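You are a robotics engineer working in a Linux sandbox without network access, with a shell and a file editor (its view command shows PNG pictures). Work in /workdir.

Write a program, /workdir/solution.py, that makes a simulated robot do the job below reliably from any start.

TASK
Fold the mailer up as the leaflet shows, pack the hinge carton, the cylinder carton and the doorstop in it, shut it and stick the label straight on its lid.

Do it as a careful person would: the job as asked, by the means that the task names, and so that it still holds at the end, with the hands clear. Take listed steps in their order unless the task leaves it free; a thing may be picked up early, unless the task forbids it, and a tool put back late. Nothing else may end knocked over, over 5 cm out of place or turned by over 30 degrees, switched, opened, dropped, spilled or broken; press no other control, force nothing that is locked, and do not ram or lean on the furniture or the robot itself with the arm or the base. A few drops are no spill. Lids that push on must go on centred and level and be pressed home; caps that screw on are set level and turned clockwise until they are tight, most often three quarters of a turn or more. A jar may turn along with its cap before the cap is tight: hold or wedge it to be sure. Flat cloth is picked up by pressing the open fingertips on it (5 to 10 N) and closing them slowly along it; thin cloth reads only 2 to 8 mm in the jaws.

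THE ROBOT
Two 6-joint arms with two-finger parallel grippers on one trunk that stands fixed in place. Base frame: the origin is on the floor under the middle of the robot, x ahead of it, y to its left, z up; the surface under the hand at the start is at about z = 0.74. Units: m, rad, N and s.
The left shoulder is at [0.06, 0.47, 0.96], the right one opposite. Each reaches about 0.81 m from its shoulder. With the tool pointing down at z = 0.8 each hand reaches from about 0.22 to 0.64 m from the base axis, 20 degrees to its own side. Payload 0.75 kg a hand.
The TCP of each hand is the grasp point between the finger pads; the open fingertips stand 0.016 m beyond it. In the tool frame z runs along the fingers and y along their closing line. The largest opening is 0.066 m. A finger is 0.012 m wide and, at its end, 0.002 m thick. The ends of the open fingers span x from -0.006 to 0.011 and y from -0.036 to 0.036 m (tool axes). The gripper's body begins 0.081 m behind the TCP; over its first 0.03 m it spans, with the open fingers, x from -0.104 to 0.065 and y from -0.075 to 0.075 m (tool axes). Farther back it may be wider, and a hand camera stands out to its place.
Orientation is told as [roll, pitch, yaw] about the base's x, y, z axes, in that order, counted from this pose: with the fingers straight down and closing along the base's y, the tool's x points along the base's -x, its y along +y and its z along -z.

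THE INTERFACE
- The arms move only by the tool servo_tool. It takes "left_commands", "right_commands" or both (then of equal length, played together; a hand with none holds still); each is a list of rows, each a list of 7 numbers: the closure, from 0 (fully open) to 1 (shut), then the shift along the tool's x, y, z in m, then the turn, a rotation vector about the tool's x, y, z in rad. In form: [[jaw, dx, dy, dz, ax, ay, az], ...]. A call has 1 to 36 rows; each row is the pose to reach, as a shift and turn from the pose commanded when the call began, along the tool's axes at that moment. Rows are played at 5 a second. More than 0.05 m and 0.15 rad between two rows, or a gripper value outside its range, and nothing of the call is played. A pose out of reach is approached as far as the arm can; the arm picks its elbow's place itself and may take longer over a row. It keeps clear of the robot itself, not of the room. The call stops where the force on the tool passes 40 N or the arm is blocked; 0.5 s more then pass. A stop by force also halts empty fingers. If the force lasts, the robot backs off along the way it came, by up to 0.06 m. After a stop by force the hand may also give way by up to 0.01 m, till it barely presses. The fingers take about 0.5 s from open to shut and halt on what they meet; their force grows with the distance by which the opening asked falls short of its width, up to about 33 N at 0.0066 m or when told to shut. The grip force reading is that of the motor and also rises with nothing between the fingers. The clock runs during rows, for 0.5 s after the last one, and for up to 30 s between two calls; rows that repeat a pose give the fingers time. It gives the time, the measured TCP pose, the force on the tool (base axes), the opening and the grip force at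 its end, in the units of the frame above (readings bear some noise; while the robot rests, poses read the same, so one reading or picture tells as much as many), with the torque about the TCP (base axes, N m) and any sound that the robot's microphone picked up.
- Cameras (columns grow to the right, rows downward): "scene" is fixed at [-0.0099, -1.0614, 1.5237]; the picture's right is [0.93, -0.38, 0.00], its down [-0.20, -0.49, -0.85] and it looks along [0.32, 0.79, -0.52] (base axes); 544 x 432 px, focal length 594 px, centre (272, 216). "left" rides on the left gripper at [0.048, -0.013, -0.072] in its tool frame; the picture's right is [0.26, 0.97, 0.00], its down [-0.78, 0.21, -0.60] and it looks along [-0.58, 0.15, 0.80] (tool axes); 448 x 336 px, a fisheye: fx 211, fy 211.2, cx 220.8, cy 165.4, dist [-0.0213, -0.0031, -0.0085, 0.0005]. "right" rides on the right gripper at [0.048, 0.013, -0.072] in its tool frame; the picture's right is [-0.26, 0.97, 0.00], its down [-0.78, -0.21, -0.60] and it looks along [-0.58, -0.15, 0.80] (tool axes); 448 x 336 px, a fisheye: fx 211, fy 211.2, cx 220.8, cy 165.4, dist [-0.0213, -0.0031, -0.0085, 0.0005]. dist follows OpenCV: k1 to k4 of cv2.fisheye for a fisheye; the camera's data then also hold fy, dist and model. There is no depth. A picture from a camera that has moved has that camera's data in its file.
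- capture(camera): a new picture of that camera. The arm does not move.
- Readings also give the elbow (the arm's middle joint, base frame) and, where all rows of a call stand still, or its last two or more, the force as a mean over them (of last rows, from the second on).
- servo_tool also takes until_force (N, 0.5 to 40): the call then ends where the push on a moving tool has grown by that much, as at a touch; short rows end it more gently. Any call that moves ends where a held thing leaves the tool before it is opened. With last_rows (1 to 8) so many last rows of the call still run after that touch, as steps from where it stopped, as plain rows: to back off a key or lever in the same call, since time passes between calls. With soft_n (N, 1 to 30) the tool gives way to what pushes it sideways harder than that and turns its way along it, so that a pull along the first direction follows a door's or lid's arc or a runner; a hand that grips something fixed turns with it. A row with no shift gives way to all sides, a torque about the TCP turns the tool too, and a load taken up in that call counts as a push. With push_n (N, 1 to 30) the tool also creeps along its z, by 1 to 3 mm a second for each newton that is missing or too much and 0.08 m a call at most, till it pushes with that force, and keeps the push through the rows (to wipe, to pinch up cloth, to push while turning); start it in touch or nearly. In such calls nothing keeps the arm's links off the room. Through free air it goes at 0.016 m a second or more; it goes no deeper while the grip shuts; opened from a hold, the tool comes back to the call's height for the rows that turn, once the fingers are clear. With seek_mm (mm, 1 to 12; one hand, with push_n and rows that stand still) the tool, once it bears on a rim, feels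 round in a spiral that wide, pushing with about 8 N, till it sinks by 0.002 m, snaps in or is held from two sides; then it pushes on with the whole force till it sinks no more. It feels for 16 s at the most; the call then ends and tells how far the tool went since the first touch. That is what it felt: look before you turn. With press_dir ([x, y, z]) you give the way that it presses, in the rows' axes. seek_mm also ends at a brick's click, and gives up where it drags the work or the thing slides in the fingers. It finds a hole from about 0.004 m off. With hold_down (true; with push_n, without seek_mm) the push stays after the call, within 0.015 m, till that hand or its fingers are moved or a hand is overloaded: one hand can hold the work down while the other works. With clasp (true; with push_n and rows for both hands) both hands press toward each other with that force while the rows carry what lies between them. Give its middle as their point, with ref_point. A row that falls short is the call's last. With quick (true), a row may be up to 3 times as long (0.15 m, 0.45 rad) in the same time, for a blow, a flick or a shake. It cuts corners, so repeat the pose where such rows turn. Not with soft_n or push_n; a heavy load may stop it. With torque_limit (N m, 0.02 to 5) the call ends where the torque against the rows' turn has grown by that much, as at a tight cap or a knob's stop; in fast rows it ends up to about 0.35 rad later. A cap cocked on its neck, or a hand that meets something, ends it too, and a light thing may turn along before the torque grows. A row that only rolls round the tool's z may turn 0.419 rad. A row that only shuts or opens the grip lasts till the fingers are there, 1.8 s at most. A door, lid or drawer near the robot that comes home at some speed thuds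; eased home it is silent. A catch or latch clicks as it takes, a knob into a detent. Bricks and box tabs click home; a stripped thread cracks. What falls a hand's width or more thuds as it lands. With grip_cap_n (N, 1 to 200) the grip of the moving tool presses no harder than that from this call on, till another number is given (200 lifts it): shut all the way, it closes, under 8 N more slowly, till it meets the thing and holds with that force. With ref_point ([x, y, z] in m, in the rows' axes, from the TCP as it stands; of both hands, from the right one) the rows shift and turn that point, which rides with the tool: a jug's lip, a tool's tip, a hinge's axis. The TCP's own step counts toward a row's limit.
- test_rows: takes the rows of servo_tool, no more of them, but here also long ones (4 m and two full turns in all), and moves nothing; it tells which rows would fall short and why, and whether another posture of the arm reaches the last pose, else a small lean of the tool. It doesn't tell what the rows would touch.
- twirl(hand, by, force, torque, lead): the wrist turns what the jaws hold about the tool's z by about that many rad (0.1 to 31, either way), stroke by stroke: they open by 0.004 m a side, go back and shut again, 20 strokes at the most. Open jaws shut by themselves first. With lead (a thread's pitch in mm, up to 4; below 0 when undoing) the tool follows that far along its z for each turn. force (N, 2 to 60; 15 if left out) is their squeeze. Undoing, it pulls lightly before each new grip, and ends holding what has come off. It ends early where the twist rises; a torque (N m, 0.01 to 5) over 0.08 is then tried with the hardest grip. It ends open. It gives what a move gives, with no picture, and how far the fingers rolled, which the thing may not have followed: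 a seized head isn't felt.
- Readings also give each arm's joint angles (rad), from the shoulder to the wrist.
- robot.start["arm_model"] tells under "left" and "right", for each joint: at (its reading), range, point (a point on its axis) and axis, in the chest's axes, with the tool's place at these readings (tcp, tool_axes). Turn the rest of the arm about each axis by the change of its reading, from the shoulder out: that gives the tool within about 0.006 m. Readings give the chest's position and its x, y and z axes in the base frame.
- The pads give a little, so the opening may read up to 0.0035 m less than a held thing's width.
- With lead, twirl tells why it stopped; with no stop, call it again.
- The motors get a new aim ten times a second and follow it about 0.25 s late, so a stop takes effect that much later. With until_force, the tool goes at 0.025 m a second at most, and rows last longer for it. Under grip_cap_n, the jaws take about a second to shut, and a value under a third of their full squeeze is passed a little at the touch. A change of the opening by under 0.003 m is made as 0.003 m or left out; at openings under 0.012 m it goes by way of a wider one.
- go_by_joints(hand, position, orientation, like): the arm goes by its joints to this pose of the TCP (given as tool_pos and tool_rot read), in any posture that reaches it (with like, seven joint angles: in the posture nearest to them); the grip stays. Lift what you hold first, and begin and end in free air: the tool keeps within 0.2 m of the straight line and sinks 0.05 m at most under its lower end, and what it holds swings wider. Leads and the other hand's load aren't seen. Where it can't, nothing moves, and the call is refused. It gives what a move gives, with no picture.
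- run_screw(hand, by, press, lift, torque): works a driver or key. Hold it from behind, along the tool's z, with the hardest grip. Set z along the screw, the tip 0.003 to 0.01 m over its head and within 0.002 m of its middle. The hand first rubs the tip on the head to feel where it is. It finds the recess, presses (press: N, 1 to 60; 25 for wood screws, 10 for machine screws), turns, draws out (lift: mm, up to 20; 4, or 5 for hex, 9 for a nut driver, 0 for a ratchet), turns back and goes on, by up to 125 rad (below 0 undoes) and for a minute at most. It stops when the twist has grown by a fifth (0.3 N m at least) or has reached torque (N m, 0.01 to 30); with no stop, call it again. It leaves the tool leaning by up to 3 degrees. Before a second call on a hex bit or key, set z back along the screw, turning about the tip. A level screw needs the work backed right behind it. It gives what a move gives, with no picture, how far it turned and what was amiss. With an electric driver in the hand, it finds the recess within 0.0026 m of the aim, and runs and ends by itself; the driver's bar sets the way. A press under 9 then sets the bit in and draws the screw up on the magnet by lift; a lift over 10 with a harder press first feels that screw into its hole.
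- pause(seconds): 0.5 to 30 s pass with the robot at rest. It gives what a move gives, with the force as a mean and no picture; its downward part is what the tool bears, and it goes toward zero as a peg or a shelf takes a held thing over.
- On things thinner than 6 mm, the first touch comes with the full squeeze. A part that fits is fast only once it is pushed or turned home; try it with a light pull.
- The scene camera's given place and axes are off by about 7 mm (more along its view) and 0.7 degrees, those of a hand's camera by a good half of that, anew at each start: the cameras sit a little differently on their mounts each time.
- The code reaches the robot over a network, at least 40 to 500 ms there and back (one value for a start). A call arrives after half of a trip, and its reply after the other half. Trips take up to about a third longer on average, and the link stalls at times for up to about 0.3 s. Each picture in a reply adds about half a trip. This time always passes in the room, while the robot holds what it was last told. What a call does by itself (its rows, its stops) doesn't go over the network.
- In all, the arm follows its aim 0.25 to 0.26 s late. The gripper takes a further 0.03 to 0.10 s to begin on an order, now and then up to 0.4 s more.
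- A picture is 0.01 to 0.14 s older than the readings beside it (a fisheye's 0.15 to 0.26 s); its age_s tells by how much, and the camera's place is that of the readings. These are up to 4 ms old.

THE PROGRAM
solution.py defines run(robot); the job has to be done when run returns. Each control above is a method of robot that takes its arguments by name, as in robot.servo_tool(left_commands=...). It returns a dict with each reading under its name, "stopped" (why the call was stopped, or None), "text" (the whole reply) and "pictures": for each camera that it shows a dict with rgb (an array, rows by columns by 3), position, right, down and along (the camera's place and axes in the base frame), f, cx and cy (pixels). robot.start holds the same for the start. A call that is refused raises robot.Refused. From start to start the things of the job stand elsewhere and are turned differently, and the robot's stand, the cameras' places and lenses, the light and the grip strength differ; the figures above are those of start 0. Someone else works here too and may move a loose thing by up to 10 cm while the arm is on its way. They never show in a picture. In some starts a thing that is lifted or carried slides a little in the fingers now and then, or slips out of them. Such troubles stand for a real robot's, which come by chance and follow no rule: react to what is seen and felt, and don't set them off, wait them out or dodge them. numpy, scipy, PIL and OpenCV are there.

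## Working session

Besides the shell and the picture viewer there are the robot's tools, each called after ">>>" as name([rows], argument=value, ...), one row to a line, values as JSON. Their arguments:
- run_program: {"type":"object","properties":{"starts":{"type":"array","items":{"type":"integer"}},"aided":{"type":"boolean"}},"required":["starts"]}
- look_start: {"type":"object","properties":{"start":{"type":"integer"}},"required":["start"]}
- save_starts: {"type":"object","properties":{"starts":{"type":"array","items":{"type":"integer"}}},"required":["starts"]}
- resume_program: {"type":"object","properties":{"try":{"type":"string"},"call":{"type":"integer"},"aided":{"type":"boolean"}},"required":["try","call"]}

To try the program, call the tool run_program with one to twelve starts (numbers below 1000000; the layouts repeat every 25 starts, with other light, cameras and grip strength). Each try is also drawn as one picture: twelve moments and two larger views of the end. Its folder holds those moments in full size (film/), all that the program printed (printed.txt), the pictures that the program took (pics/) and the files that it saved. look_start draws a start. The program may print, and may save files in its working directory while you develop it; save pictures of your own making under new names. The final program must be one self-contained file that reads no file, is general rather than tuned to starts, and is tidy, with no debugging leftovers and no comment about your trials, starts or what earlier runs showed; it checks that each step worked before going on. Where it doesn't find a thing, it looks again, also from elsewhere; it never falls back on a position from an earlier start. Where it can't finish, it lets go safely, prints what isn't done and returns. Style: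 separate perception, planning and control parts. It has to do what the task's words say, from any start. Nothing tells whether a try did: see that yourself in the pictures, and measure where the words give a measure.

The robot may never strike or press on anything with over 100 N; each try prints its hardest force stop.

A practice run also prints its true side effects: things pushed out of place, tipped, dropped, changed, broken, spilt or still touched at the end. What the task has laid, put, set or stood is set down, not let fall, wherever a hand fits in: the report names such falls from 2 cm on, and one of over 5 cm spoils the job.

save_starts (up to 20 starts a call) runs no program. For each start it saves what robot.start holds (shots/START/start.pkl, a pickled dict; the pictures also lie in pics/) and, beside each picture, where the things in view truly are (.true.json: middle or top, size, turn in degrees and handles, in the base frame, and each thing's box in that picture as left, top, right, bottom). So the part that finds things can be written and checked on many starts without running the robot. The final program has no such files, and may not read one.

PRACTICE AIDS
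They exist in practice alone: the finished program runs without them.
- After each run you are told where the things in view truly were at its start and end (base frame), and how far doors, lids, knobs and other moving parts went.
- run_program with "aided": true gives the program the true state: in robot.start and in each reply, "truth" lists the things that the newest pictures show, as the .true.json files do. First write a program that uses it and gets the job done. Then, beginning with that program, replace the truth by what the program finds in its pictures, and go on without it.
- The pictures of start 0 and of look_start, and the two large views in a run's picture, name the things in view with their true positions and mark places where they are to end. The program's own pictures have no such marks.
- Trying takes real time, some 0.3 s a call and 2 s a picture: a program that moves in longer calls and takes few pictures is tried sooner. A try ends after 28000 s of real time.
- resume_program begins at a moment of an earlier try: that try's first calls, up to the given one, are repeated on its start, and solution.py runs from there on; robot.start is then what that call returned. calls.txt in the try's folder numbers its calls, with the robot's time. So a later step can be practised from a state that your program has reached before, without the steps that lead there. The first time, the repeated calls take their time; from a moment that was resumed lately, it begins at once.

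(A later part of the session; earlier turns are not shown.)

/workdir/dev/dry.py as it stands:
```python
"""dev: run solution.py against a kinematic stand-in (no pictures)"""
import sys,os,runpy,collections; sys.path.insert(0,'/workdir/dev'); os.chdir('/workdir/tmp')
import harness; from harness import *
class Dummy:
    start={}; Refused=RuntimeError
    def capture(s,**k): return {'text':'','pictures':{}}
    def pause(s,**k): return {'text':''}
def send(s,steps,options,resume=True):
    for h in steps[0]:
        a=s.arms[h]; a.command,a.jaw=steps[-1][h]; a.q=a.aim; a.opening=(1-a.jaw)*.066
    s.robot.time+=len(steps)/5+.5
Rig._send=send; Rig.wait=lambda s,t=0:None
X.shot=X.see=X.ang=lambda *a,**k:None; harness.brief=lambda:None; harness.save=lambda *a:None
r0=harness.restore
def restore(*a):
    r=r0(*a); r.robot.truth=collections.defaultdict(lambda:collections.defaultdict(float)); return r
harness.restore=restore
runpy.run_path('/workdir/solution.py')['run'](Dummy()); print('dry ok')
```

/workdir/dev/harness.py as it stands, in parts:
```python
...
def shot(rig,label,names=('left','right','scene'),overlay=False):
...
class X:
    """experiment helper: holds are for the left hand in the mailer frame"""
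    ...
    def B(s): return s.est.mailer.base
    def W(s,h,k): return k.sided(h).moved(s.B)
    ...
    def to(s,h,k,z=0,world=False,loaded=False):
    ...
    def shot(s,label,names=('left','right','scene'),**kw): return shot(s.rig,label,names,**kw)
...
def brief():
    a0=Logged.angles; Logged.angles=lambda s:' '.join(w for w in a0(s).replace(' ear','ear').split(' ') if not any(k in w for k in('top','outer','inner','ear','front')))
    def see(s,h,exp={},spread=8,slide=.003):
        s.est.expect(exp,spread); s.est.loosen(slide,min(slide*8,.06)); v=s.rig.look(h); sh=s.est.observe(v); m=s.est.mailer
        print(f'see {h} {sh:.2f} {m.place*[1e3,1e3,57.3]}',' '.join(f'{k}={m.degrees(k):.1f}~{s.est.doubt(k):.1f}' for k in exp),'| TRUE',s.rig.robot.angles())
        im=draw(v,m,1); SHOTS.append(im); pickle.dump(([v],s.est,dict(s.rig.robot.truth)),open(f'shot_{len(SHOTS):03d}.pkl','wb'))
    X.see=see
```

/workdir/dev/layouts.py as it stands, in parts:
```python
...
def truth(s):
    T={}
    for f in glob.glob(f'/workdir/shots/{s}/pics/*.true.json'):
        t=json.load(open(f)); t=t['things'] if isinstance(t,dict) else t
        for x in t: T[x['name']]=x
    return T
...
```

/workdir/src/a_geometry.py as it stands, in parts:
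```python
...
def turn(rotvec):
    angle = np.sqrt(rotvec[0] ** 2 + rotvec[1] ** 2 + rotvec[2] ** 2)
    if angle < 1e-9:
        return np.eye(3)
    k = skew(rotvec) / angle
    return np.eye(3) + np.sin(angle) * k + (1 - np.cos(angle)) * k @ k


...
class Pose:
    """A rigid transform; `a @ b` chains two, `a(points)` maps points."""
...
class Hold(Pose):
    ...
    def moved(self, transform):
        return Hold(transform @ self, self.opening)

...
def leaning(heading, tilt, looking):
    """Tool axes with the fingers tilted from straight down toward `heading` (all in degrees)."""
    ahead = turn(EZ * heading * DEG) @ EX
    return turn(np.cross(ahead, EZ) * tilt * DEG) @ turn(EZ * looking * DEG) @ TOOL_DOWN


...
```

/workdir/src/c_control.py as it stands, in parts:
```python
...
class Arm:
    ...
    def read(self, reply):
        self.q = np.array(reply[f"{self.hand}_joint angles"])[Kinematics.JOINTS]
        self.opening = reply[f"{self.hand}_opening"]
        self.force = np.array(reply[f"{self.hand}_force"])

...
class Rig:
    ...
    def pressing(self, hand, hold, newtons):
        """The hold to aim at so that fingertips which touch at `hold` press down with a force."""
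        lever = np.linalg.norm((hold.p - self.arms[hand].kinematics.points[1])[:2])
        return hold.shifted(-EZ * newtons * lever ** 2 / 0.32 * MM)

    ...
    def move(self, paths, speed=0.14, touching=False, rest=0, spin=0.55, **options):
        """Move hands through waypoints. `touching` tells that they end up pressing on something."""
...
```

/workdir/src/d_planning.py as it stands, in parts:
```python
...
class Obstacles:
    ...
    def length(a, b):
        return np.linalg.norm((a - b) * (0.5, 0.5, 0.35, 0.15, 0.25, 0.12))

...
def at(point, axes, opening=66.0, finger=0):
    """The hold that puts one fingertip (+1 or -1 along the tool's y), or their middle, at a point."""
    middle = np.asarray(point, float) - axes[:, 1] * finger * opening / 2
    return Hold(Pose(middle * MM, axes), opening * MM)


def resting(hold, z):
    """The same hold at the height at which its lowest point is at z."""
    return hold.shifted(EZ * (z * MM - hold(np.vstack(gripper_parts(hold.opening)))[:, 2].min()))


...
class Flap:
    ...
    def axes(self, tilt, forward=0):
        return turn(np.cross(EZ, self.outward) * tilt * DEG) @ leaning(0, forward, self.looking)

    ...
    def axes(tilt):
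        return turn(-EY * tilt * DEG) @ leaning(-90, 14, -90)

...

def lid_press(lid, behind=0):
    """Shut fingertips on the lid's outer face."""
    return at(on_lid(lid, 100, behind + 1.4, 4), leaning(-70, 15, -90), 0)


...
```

```bash
cd /workdir; python - <<'E'
s=open('src/d_planning.py').read()
s=s[:s.index('def lid_press')]+'''class LabelGrip:
    """A pinch of the right hand on the label's near end, laid out in the label's frame: the origin on the
    table under its middle, x along its length. `tilt` tells how flat the fingers lie along the label."""

    HALF, TAB, DEPTH = 40.0, 26.7, 13.0

    def __init__(self, tilt, swivel, looking):
        self.bend = (90 - tilt) * DEG
        self.axes = turn(-EY * tilt * DEG) @ leaning(90, swivel, looking)

    def key(self, x, z, opening=0.0):
        """The hold with the lower fingertip at (x, z)."""
        return at((x, 0, z), self.axes, opening, -int(np.sign(self.axes[0, 1])))

    def pinched(self, level):
        """Where the fingertips are when the label lies at a level with its end bent up."""
        rest = self.TAB - self.DEPTH
        return self.TAB - self.HALF - rest * np.cos(self.bend), level + 0.5 + rest * np.sin(self.bend)

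    def take(self, level):
        x, z = self.pinched(level)
        under, low = self.DEPTH - self.HALF, level - 4 - self.DEPTH * np.tan(self.bend)
        wide = (level + 7 - low) / np.cos(self.bend)
        return ([self.key(-48, low, wide), self.key(under, low, wide)],
                [self.key(under, level, wide), self.key(x, z, 16), self.key(x, z)],
                [self.key(x + 2, z + 15), self.key(x + 10, z + 40), self.key(x + 10, z + 80)])

    def lay(self, level):
        """The far end touches first; then the hand swings down about it."""
        free = 2 * self.HALF - self.DEPTH
        x, z = self.pinched(level)
        arc = [(self.HALF - free * np.cos(a), level + free * np.sin(a)) for a in (self.bend + 4 * DEG) * np.array([1, 0.75, 0.5])]
        over = self.key(arc[0][0], arc[0][1] + 10)
        return over, [self.key(*point) for point in arc] + [self.key(x, z + 1)]

    def leave(self, level):
        x, z = self.pinched(level)
        return [self.key(x, z, 16), self.key(x - 10, z - 2, 16), self.key(x - 20, z + 2, 16), self.key(x - 20, z + 40, 16)]


def lid_hold(z):
    """The left hand's shut fingers on the lid, just beyond the label's far end."""
    return at((50, 0, z), leaning(-115, 32, -25), 0)


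def smoothing(x, y, z, opening):
    """The right hand's fingertips on the label; as they open, they wipe it from its middle to its ends."""
    return at((x, y, z), leaning(90, 14, 90), opening)
'''
open('src/d_planning.py','w').write(s)
E
sed -i 's/r.robot.truth=collections.defaultdict(lambda:collections.defaultdict(float))/r.robot.truth=collections.defaultdict(lambda:collections.defaultdict(float))/' dev/dry.py
cat > solution.py <<'E'
import sys; sys.path.insert(0,'/workdir/dev')
from steps import *
def lab(rig):
    t=rig.robot.truth['label']; m=rig.robot.truth['lid']; print('   label',t['centre'],t['yaw'],t['tilt'],t['foot_top_z'],'lid',m['centre'])
def run(robot):
    rig=restore(robot,'066','over'); x=X(rig); brief()
    G=LabelGrip(45,-25,90); F=x.B@Pose((0,-.02,0)); W=lambda ks:[k.moved(F) for k in ks]
    rig.move({R:W(G.lay(64.4)[1])},speed=.03,rest=1,touching=True); x.shot('down',(L,)); lab(rig)
    x.to(L,lid_hold(100).moved(F),world=True); rig.move({L:W([lid_hold(75)])}); rig.move({L:[rig.pressing(L,resting(lid_hold(0),64).moved(F),10)]},speed=.03,touching=True); x.shot('held',(L,'scene')); lab(rig)
    for k in G.leave(64.4):
        rig.move({R:W([k])},speed=.03,rest=1); x.shot('out',(L,)); lab(rig)
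    rig.move({L:W([lid_hold(110)])}); x.to(L,at((20,190,150),leaning(-100,30,-100)))
    x.to(R,smoothing(0,0,90,0).moved(F),world=True)
    for dx,dy in((4,0),(-4,-20),(-4,20)):
        on=[rig.pressing(R,resting(smoothing(dx,dy,0,o),64).moved(F),5) for o in(0,66)]
        rig.move({R:W([smoothing(dx,dy,78,0)])}); rig.move({R:on[:1]},speed=.04,touching=True); print(rig.arms[R].force); rig.move({R:on[1:]},speed=.06,touching=True,rest=1); x.shot('wiped',(L,)); lab(rig)
        rig.move({R:W([smoothing(dx,dy,80,66)])})
    x.to(R,at((-40,120,170),leaning(-70,15,-70))); x.shot('end',(L,R,'scene')); lab(rig)
E
python dev/dry.py | tail -1
```

```text
dry ok
```

>>> resume_program(try="066_start21", call=448, aided=true)

```text
start 21: the program ran to its end; ended at 612 s after 37 calls; force stops 0; side effects: none; picture: runs/067_start21/film.png
truly, at the start (base frame, m): mailer middle [0.353, -0.014, 0.741], turned -85.0 degrees; hinge carton middle [0.369, 0.321, 0.749], turned 62.0 degrees; mailer inside top [0.357, -0.014, 0.743], turned -85.0 degrees; cylinder carton middle [0.471, 0.327, 0.75], turned -37.0 degrees; doorstop middle [0.607, 0.208, 0.75], turned -28.0 degrees; label middle [0.446, -0.392, 0.815], turned -84.0 degrees; mailer right outer wall middle [0.365, -0.149, 0.741], turned to 0.0 degrees (shut 90.0, open 0.0); mailer right front ear middle [0.272, -0.149, 0.741], turned to -0.0 degrees (shut 90.0, open 0.0); mailer right wall top middle [0.368, -0.184, 0.741], turned to 0.0 degrees (shut 90.0, open 0.0); mailer front wall middle [0.26, -0.023, 0.741], turned to 0.0 degrees (shut 90.0, open 0.0); mailer right back ear middle [0.455, -0.133, 0.741], turned to 0.0 degrees (shut 90.0, open 0.0); mailer right inner wall middle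 [0.371, -0.218, 0.741], turned to 0.0 degrees (shut 90.0, open 0.0); mailer back wall middle [0.445, -0.006, 0.741], turned to -0.0 degrees (shut 90.0, open 0.0); mailer left outer wall middle [0.341, 0.12, 0.741], turned to 0.0 degrees (shut 90.0, open 0.0); mailer left front ear middle [0.25, 0.104, 0.741], turned to -0.0 degrees (shut 90.0, open 0.0); mailer right lid wing middle [0.547, -0.113, 0.741], turned to 0.0 degrees (shut 90.0, open 0.0)
truly, at the end (base frame, m): cylinder carton middle [0.471, 0.327, 0.75], turned -37.0 degrees; doorstop middle [0.607, 0.208, 0.75], turned -28.0 degrees; label middle [0.416, -0.02, 0.804], turned -88.0 degrees; mailer left wall top middle [0.409, 0.1, 0.805], turned to 81.0 degrees (shut 90.0, open 0.0); mailer right wall top middle [0.415, -0.1, 0.805], turned to 80.8 degrees (shut 90.0, open 0.0); mailer left outer wall middle [0.409, 0.104, 0.773], turned to 89.6 degrees (shut 90.0, open 0.0); mailer left inner wall middle [0.409, 0.097, 0.775], turned to 98.2 degrees (shut 90.0, open 0.0); mailer right lid wing middle [0.416, -0.092, 0.779], turned to 89.1 degrees (shut 90.0, open 0.0); mailer right inner wall middle [0.415, -0.096, 0.775], turned to 98.4 degrees (shut 90.0, open 0.0); mailer right outer wall middle [0.415, -0.103, 0.773], turned to 89.6 degrees (shut 90.0, open 0.0); mailer front wall middle [0.35, -0.002, 0.773], turned to 89.3 degrees (shut 90.0, open 0.0); mailer lid middle [0.413, 0.0, 0.802], turned to 91.5 degrees (shut 90.0, open 0.0); label feeder middle [0.489, -0.387, 0.777], turned -84.0 degrees
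truly, parts that move: mailer right outer wall turns from 90 (shut) to 0 (open) degrees: 0 at the start, 0 to 89.6 on the way, 89.6 at the end; mailer right front ear turns from 90 (shut) to 0 (open) degrees: -0 at the start, -0 to 89.5 on the way, 89.5 at the end; mailer right wall top turns from 90 (shut) to 0 (open) degrees: 0 at the start, 0 to 80.8 on the way, 80.8 at the end; mailer front wall turns from 90 (shut) to 0 (open) degrees: 0 at the start, 0 to 89.3 on the way, 89.3 at the end; mailer right back ear turns from 90 (shut) to 0 (open) degrees: 0 at the start, 0 to 0 on the way, 0 at the end; mailer right inner wall turns from 90 (shut) to 0 (open) degrees: 0 at the start, 0 to 98.5 on the way, 98.4 at the end; mailer back wall turns from 90 (shut) to 0 (open) degrees: -0 at the start, -0 to 91.2 on the way, 90.7 at the end; mailer left outer wall turns from 90 (shut) to 0 (open) degrees: 0 at the start, 0 to 89.6 on the way, 89.6 at the end
down | lid=91 tuck=89 back=91 Rwing=89 | l:[ 88.2 190.4 129.4] Fz-3 o65.9 r:[-22.3 -19.6  76.1] Fz3 o0.0
   label [0.367, -0.022, 0.813] -91.0 5 [0.803, 0.823] lid [0.362, -0.001, 0.802]
held | lid=92 back=91 tuck=88 Rwing=89 Lwing=89 | l:[ 51.7 -22.5  66.6] Fz12 o0.0 r:[-21.4 -19.9  75.9] Fz4 o0.0
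   label [0.368, -0.022, 0.813] -91.0 2 [0.803, 0.822] lid [0.363, -0.001, 0.802]
out | lid=92 back=91 tuck=88 Rwing=89 Lwing=89 | l:[ 51.8 -22.9  65.6] Fz13 o0.0 r:[-17.6 -20.8  76.5] Fz-1 o16.3
   label [0.366, -0.022, 0.812] -91.0 12 [0.804, 0.82] lid [0.363, -0.002, 0.802]
out | lid=92 back=91 tuck=88 Rwing=89 Lwing=89 | l:[ 51.7 -23.2  65.8] Fz13 o0.0 r:[-25.6 -18.9  78.1] Fz-6 o16.3
   label [0.365, -0.022, 0.809] -91.0 7 [0.804, 0.814] lid [0.363, -0.002, 0.802]
out | back=91 lid=92 tuck=88 Rwing=89 Lwing=89 | l:[ 51.7 -23.2  65.8] Fz13 o0.0 r:[-35.7 -20.3  81. ] Fz-4 o16.3
   label [0.365, -0.022, 0.804] -91.0 2 [0.802, 0.806] lid [0.363, -0.002, 0.802]
out | back=90 lid=92 tuck=88 Rwing=89 Lwing=89 | l:[ 51.6 -23.3  65.9] Fz12 o0.0 r:[-38.3 -19.8 118.2] Fz-5 o16.3
   label [0.365, -0.023, 0.804] -91.0 2 [0.803, 0.806] lid [0.364, -0.002, 0.802]
[ 1.1 -0.3  7.4]
wiped | lid=92 tuck=88 Rwing=89 | l:[ 19.5 190.1 150.8] Fz-2 o65.9 r:[  2.8 -17.4  65.2] Fz7 o65.4
   label [0.391, -0.02, 0.804] -88.0 2 [0.802, 0.806] lid [0.388, 0.0, 0.802]
[-0.7 -1.   6.4]
wiped | lid=92 tuck=88 Rwing=89 | l:[ 19.5 190.3 151. ] Fz-2 o65.9 r:[ -1.  -40.7  64.4] Fz7 o64.4
   label [0.392, -0.021, 0.804] -88.0 2 [0.802, 0.806] lid [0.389, 0.0, 0.802]
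[ 0.  -0.7  7.8]
wiped | tuck=88 lid=92 Rwing=89 | l:[ 19.5 190.3 151.4] Fz-2 o65.9 r:[-6.2  2.2 64.1] Fz6 o65.5
   label [0.416, -0.02, 0.804] -88.0 2 [0.802, 0.806] lid [0.413, 0.0, 0.802]
end | Rwing=89 tuck=88 lid=92 | l:[ 19.6 190.2 152.3] Fz-1 o65.9 r:[ -41.  -121.7  168.5] Fz-1 o65.7
   label [0.416, -0.02, 0.804] -88.0 2 [0.802, 0.806] lid [0.413, 0.0, 0.802]
```

```bash
cd /workdir && ls && wc -l src/*.py dev/*.py
```

```text
dev
pics
runs
shots
solution.py
src
start0
tmp
  357 src/a_geometry.py
  383 src/b_perception.py
  238 src/c_control.py
  337 src/d_planning.py
   27 dev/cam.py
   66 dev/check.py
   18 dev/dry.py
   35 dev/errfit.py
   63 dev/flatfit.py
  108 dev/harness.py
   31 dev/kin0.py
   30 dev/layouts.py
    7 dev/mosaic.py
   12 dev/sel.py
   73 dev/steps.py
 1785 total
```

```bash
cd /workdir && cat src/a_geometry.py
```

```text
"""Fold a roll-end mailer, pack three things in it, shut it and stick a label on its lid.

Parts: geometry (arms, cameras, the card), perception, control, planning, and the job itself.
Lengths are in metres and angles in radians, unless a name or a comment says mm or degrees.
"""
import heapq
import re

import cv2
import numpy as np
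from scipy.ndimage import gaussian_filter, map_coordinates
from scipy.spatial import ConvexHull
from scipy.spatial.transform import Rotation

# ======================================================================================
# Geometry
# ======================================================================================

HANDS = ("left", "right")
SIDE = {"left": 1, "right": -1}
OTHER = {"left": "right", "right": "left"}
EX, EY, EZ = np.eye(3)
MM, DEG = 0.001, np.pi / 180
TABLE_Z = 0.74
TOOL_DOWN = np.diag([-1.0, 1.0, -1.0])
TIP = np.array([5.0, 0.0, 16.0]) * MM       # the point between the fingertips, from the TCP
MAX_OPENING = 0.066


class Setback(Exception):
    """A step that could not be done."""


def unit(v):
    v = np.asarray(v, float)
    return v / (np.linalg.norm(v, axis=-1, keepdims=True) + 1e-12)


def wrap(angle, period=2 * np.pi):
    return (angle + period / 2) % period - period / 2


def skew(v):
    return np.array([[0, -v[2], v[1]], [v[2], 0, -v[0]], [-v[1], v[0], 0]])


def turn(rotvec):
    angle = np.sqrt(rotvec[0] ** 2 + rotvec[1] ** 2 + rotvec[2] ** 2)
    if angle < 1e-9:
        return np.eye(3)
    k = skew(rotvec) / angle
    return np.eye(3) + np.sin(angle) * k + (1 - np.cos(angle)) * k @ k


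def rotvec(matrix):
    return Rotation.from_matrix(matrix).as_rotvec()


class Pose:
    """A rigid transform; `a @ b` chains two, `a(points)` maps points."""

    def __init__(self, p=(0, 0, 0), R=None):
        self.p = np.array(p, float)
        self.R = np.eye(3) if R is None else np.array(R, float)

    def __matmul__(self, other):
        return Pose(self.p + self.R @ other.p, self.R @ other.R)

    def __call__(self, points):
        return np.asarray(points, float) @ self.R.T + self.p

    def inverse(self):
        return Pose(-self.R.T @ self.p, self.R.T)

    def shifted(self, by):
        return Pose(self.p + by, self.R)

    def toward(self, other, share):
        spin = turn(rotvec(self.R.T @ other.R) * share)
        return Pose(self.p + (other.p - self.p) * share, self.R @ spin)

    def gap(self, other):
        """Distance and angle to another pose."""
        return np.linalg.norm(other.p - self.p), np.linalg.norm(rotvec(self.R.T @ other.R))


class Hold(Pose):
    """A pose of the point between a gripper's fingertips, and the opening between them."""

    def __init__(self, pose, opening):
        super().__init__(pose.p, pose.R)
        self.opening = opening

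    def moved(self, transform):
        return Hold(transform @ self, self.opening)

    def shifted(self, by):
        return Hold(super().shifted(by), self.opening)

    def backed(self, by):
        return self.shifted(-self.R[:, 2] * by)

    def opened(self, opening):
        return Hold(self, opening)

    def toward(self, other, share):
        return Hold(super().toward(other, share), self.opening + (other.opening - self.opening) * share)

    def sided(self, hand):
        """A hold given for the left hand, for either hand."""
        flip = np.array([1, SIDE[hand], 1])
        return Hold(Pose(self.p * flip, self.R * np.outer(flip, flip)), self.opening)


def about(point, spin):
    """The transform that turns by a rotation vector about a point."""
    R = turn(spin)
    return Pose(point - R @ point, R)


def on_table(x, y, yaw):
    return Pose((x, y, TABLE_Z), turn(EZ * yaw))


def tool_axes(pointing, looking):
    """Tool axes with the fingers along `pointing` and the camera facing nearest to `looking`."""
    z = unit(pointing)
    x = -unit(looking - z * (z @ looking))
    return np.column_stack([x, np.cross(z, x), z])


def leaning(heading, tilt, looking):
    """Tool axes with the fingers tilted from straight down toward `heading` (all in degrees)."""
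    ahead = turn(EZ * heading * DEG) @ EX
    return turn(np.cross(ahead, EZ) * tilt * DEG) @ turn(EZ * looking * DEG) @ TOOL_DOWN


class Kinematics:
    """The six joints of one arm, from the robot's own description of it."""

    JOINTS = [0, 1, 3, 4, 5, 6]

    def __init__(self, model, chest):
        pick = lambda key: np.array(model[key], float)[self.JOINTS]
        self.home, self.limits = pick("at"), pick("range")
        self.points, self.axes = pick("point") + chest, unit(pick("axis"))
        axes = Rotation.from_matrix(np.array(model["tool_axes"]).T).as_matrix()
        self.tool = Pose(np.array(model["tcp"]) + chest, axes)

    def chain(self, q):
        """The TCP's pose, and a point and the axis of each joint."""
        R, t = np.eye(3), np.zeros(3)
        points, axes = np.empty((6, 3)), np.empty((6, 3))
        for i in range(6):
            points[i], axes[i] = R @ self.points[i] + t, R @ self.axes[i]
            R = R @ turn(self.axes[i] * (q[i] - self.home[i]))
            t = points[i] - R @ self.points[i]
        return Pose(t, R) @ self.tool, points, axes

    def forward(self, q):
        return self.chain(q)[0]

    def jacobian(self, q, point=None):
        pose, points, axes = self.chain(q)
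        point = pose.p if point is None else point
        return np.vstack([np.cross(axes, point - points).T, axes.T])

    def inverse(self, goal, near=None):
        """The joint angles that reach a pose, or None: those next to `near`, else with the wrist bent down."""
        q = self._solve(goal, self.home if near is None else near)
        if q is not None and near is None:
            q[3:] = wrap(q[3:] if wrap(q[4]) > 0 else q[3:] * (1, -1, 1) + (np.pi, 0, np.pi))
        return q if q is not None and (self.limits[:, 0] < q).all() and (q < self.limits[:, 1]).all() else None

    def _solve(self, goal, q):
        q = np.array(q, float)
        for _ in range(40):
            pose, points, axes = self.chain(q)
            error = np.r_[goal.p - pose.p, rotvec(goal.R @ pose.R.T)]
            if np.abs(error).max() < 5e-5:
                return q
            J = np.vstack([np.cross(axes, pose.p - points).T, axes.T])
            step = np.linalg.solve(J.T @ J + 1e-5 * np.eye(6), J.T @ error)
            q = q + step * min(1, 0.5 / np.abs(step).max())
            q[2] = max(q[2], 0.1)
        return None


class Lens:
    """A pinhole or fisheye camera model; points and rays are in the camera's axes."""

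    def __init__(self, data):
        self.focal = np.array([data["f"], data.get("fy", data["f"])], float)
        self.centre = np.array([data["cx"], data["cy"]], float)
        self.dist = np.array(data["dist"], float) if data.get("model") == "fisheye" else None

    def _stretch(self, angle):
        a2 = angle * angle
        return 1 + a2 * (self.dist[0] + a2 * (self.dist[1] + a2 * (self.dist[2] + a2 * self.dist[3])))

    def project(self, points):
        xy, z = points[..., :2], points[..., 2:]
        if self.dist is None:
            return self.centre + self.focal * xy / np.maximum(z, 1e-3)
        radius = np.linalg.norm(xy, axis=-1, keepdims=True) + 1e-12
        angle = np.arctan2(radius, z)
        return self.centre + self.focal * xy / radius * angle * self._stretch(np.minimum(angle, 1.2))

    def rays(self, pixels):
        xy = (np.asarray(pixels, float) - self.centre) / self.focal
        if self.dist is None:
            return unit(np.concatenate([xy, np.ones_like(xy[..., :1])], -1))
        radius = np.linalg.norm(xy, axis=-1, keepdims=True) + 1e-12
        angle = radius
        for _ in range(8):
            angle = radius / self._stretch(np.minimum(angle, 1.2))
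        return np.concatenate([np.sin(angle) * xy / radius, np.cos(angle)], -1)


def block(x, y, z):
    return np.array([(a, b, c) for a in x for b in y for c in z], float) * MM


def gripper_parts(opening):
    """Convex pieces of the gripper, as corner points in the frame of the fingertips."""
    parts = []
    for side in (1, -1):
        sections = (((-5, 5), 2, 0), ((-24, 14), 20, -46), ((-35, 25), 28, -68))
        finger = np.vstack([block(x, (0, side * thick), (z,)) for x, thick, z in sections])
        parts.append(finger + EY * side * opening / 2)
        parts.append(block((-28, 20), (0, side * 30), (-68, -90)) + EY * side * opening / 2)
    parts.append(block((-40, 30), (-76, 76), (-84, -128)))
    parts.append(block((-35, 25), (-30, 30), (-128, -240)))
    parts.append(block((-110, -40), (-22, 22), (-95, -143)))
    parts.append(block((30, 60), (-25, 25), (-78, -108)))
    return parts


def box_cloud(corners, step=0.02):
    """Points all over a box given by its eight corners, in the order of `block`."""
    spans = corners[[4, 2, 1]] - corners[0]
    shares = np.stack(np.meshgrid(*(np.linspace(0, 1, int(np.linalg.norm(span) / step) + 2) for span in spans)), -1)
    shares = shares.reshape(-1, 3)
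    return corners[0] + shares[((shares == 0) | (shares == 1)).any(1)] @ spans


CARD = 2.8 * MM          # thickness of the card
HINGES = ["front", "back", "lid", "tuck"] + [
    f"{hand} {part}" for hand in HANDS
    for part in ("front ear", "back ear", "outer", "top", "inner", "wing")]


class Panel:
    """One stiff piece of the blank. It is described as it lies flat, in the mailer's frame:
    the origin under the middle of the floor, x toward the lid, y to the left."""

    def __init__(self, name, parent, hinge, outward, outline):
        self.name, self.parent = name, parent
        self.outward = np.array([*outward, 0.0])
        self.pivot = np.array([*hinge, 0.0]) * MM + EZ * CARD / 2
        self.axis = np.cross(self.outward, EZ)
        flat = np.array(outline, np.float32)
        hull = cv2.convexHull(flat, clockwise=False)[:, 0].astype(float) * MM
        along = unit(np.roll(hull, -1, 0) - hull)
        self.normals = np.column_stack([along[:, 1], -along[:, 0]])
        self.offsets = (self.normals * hull).sum(1)
        self.corners = np.column_stack([hull, np.full(len(hull), CARD / 2)])
        grid = np.mgrid[-0.126:0.3:0.014, -0.238:0.24:0.014, CARD / 2:CARD].reshape(3, -1).T
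        rim = [np.linspace(a, b, int(np.linalg.norm(b - a) / 0.01) + 1, endpoint=False)
               for a, b in zip(self.corners, np.roll(self.corners, -1, 0))]
        self.cloud = np.vstack(rim + [grid[self.outside_by(grid) < -0.004]])

    def outside_by(self, flat_points):
        """How far points of the panel's plane lie outside its outline."""
        return (flat_points[..., :2] @ self.normals.T - self.offsets).max(-1)


def make_panels():
    def both(half):
        return half + [(x, -y) for x, y in half]

    panels = [
        Panel("floor", None, (0, 0), (0, 0), both([(-61.5, 103.2), (61.5, 103.2)])),
        Panel("front", "floor", (-61.5, 0), (-1, 0), both([(-61.5, 100), (-124.5, 100)])),
        Panel("back", "floor", (61.5, 0), (1, 0), both([(61.5, 100), (124.7, 100)])),
        Panel("lid", "back", (124.7, 0), (1, 0), both([(124.7, 92), (244.3, 92)])),
        Panel("tuck", "lid", (244.3, 0), (1, 0),
              both([(244.3, 87), (278, 87), (289, 84), (297, 76), (300, 65)]))]
    ear = [(65, 100), (65, 152), (68.5, 155.4), (107.4, 155.4), (120.5, 132.6), (122.8, 100)]
    wing = [(127, 92), (128, 100), (131.5, 108.5), (137.5, 116.5), (145.5, 123.7),
            (162.6, 136.3), (177.5, 145), (218.5, 145), (237, 92)]
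    for hand, s in SIDE.items():
        def add(part, parent, hinge, outline):
            panels.append(Panel(f"{hand} {part}", parent, (0, s * hinge), (0, s),
                                [(x, s * y) for x, y in outline]))

        def band(x0, y0, x1, y1):
            return [(-x0, y0), (x0, y0), (x1, y1), (-x1, y1)]

        add("front ear", "front", 100, [(-x, y) for x, y in ear])
        add("back ear", "back", 100, ear)
        add("outer", "floor", 103.2, band(62.5, 103.2, 62.5, 166.4))
        add("top", f"{hand} outer", 166.4, band(58.3, 166.4, 58.3, 173.3))
        add("inner", f"{hand} top", 173.3, band(58.3, 173.3, 55.3, 232.6))
        add("wing", "lid", 92, wing)
    return {panel.name: panel for panel in panels}


PANELS = make_panels()


class Mailer:
    """The mailer's shape: where its floor lies and how far each crease is folded."""

    def __init__(self, place, angles):
        self.place = np.array(place, float)
        self.angle = dict(angles)
        self.base = on_table(*self.place)
        self.frame = {"floor": self.base}
        for name in HINGES:
            panel = PANELS[name]
            self.frame[name] = self.frame[panel.parent] @ about(panel.pivot, panel.axis * self.angle[name])

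    def folded(self, changes):
        """The same mailer with some creases at other angles (in degrees)."""
        return Mailer(self.place, {**self.angle, **{k: v * DEG for k, v in changes.items()}})

    def degrees(self, name):
        return self.angle[name] / DEG

    def hinge(self, name):
        return self.frame[name](PANELS[name].pivot), self.frame[name].R @ PANELS[name].axis

    def corners(self, name):
        return self.frame[name](PANELS[name].corners)

    def cloud(self):
        return np.vstack([self.frame[name](panel.cloud) for name, panel in PANELS.items()])

    def cast(self, origin, rays):
        """For each panel (rows) and ray (columns), the distance at which the ray meets it."""
        hits = np.full((len(PANELS), len(rays)), np.inf)
        for row, (name, panel) in enumerate(PANELS.items()):
            frame = self.frame[name]
            start, way = frame.R.T @ (origin - frame.p), rays @ frame.R
            face = CARD if start[2] > CARD / 2 else 0.0
            reach = (face - start[2]) / np.where(np.abs(way[:, 2]) < 1e-9, 1e-9, way[:, 2])
            inside = (reach > 0) & (panel.outside_by(start + way * reach[:, None]) < 0)
            hits[row, inside] = reach[inside]
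        return hits


def carried_by(name):
    """The creases that move a panel."""
    return [] if name == "floor" else [name] + carried_by(PANELS[name].parent)
```

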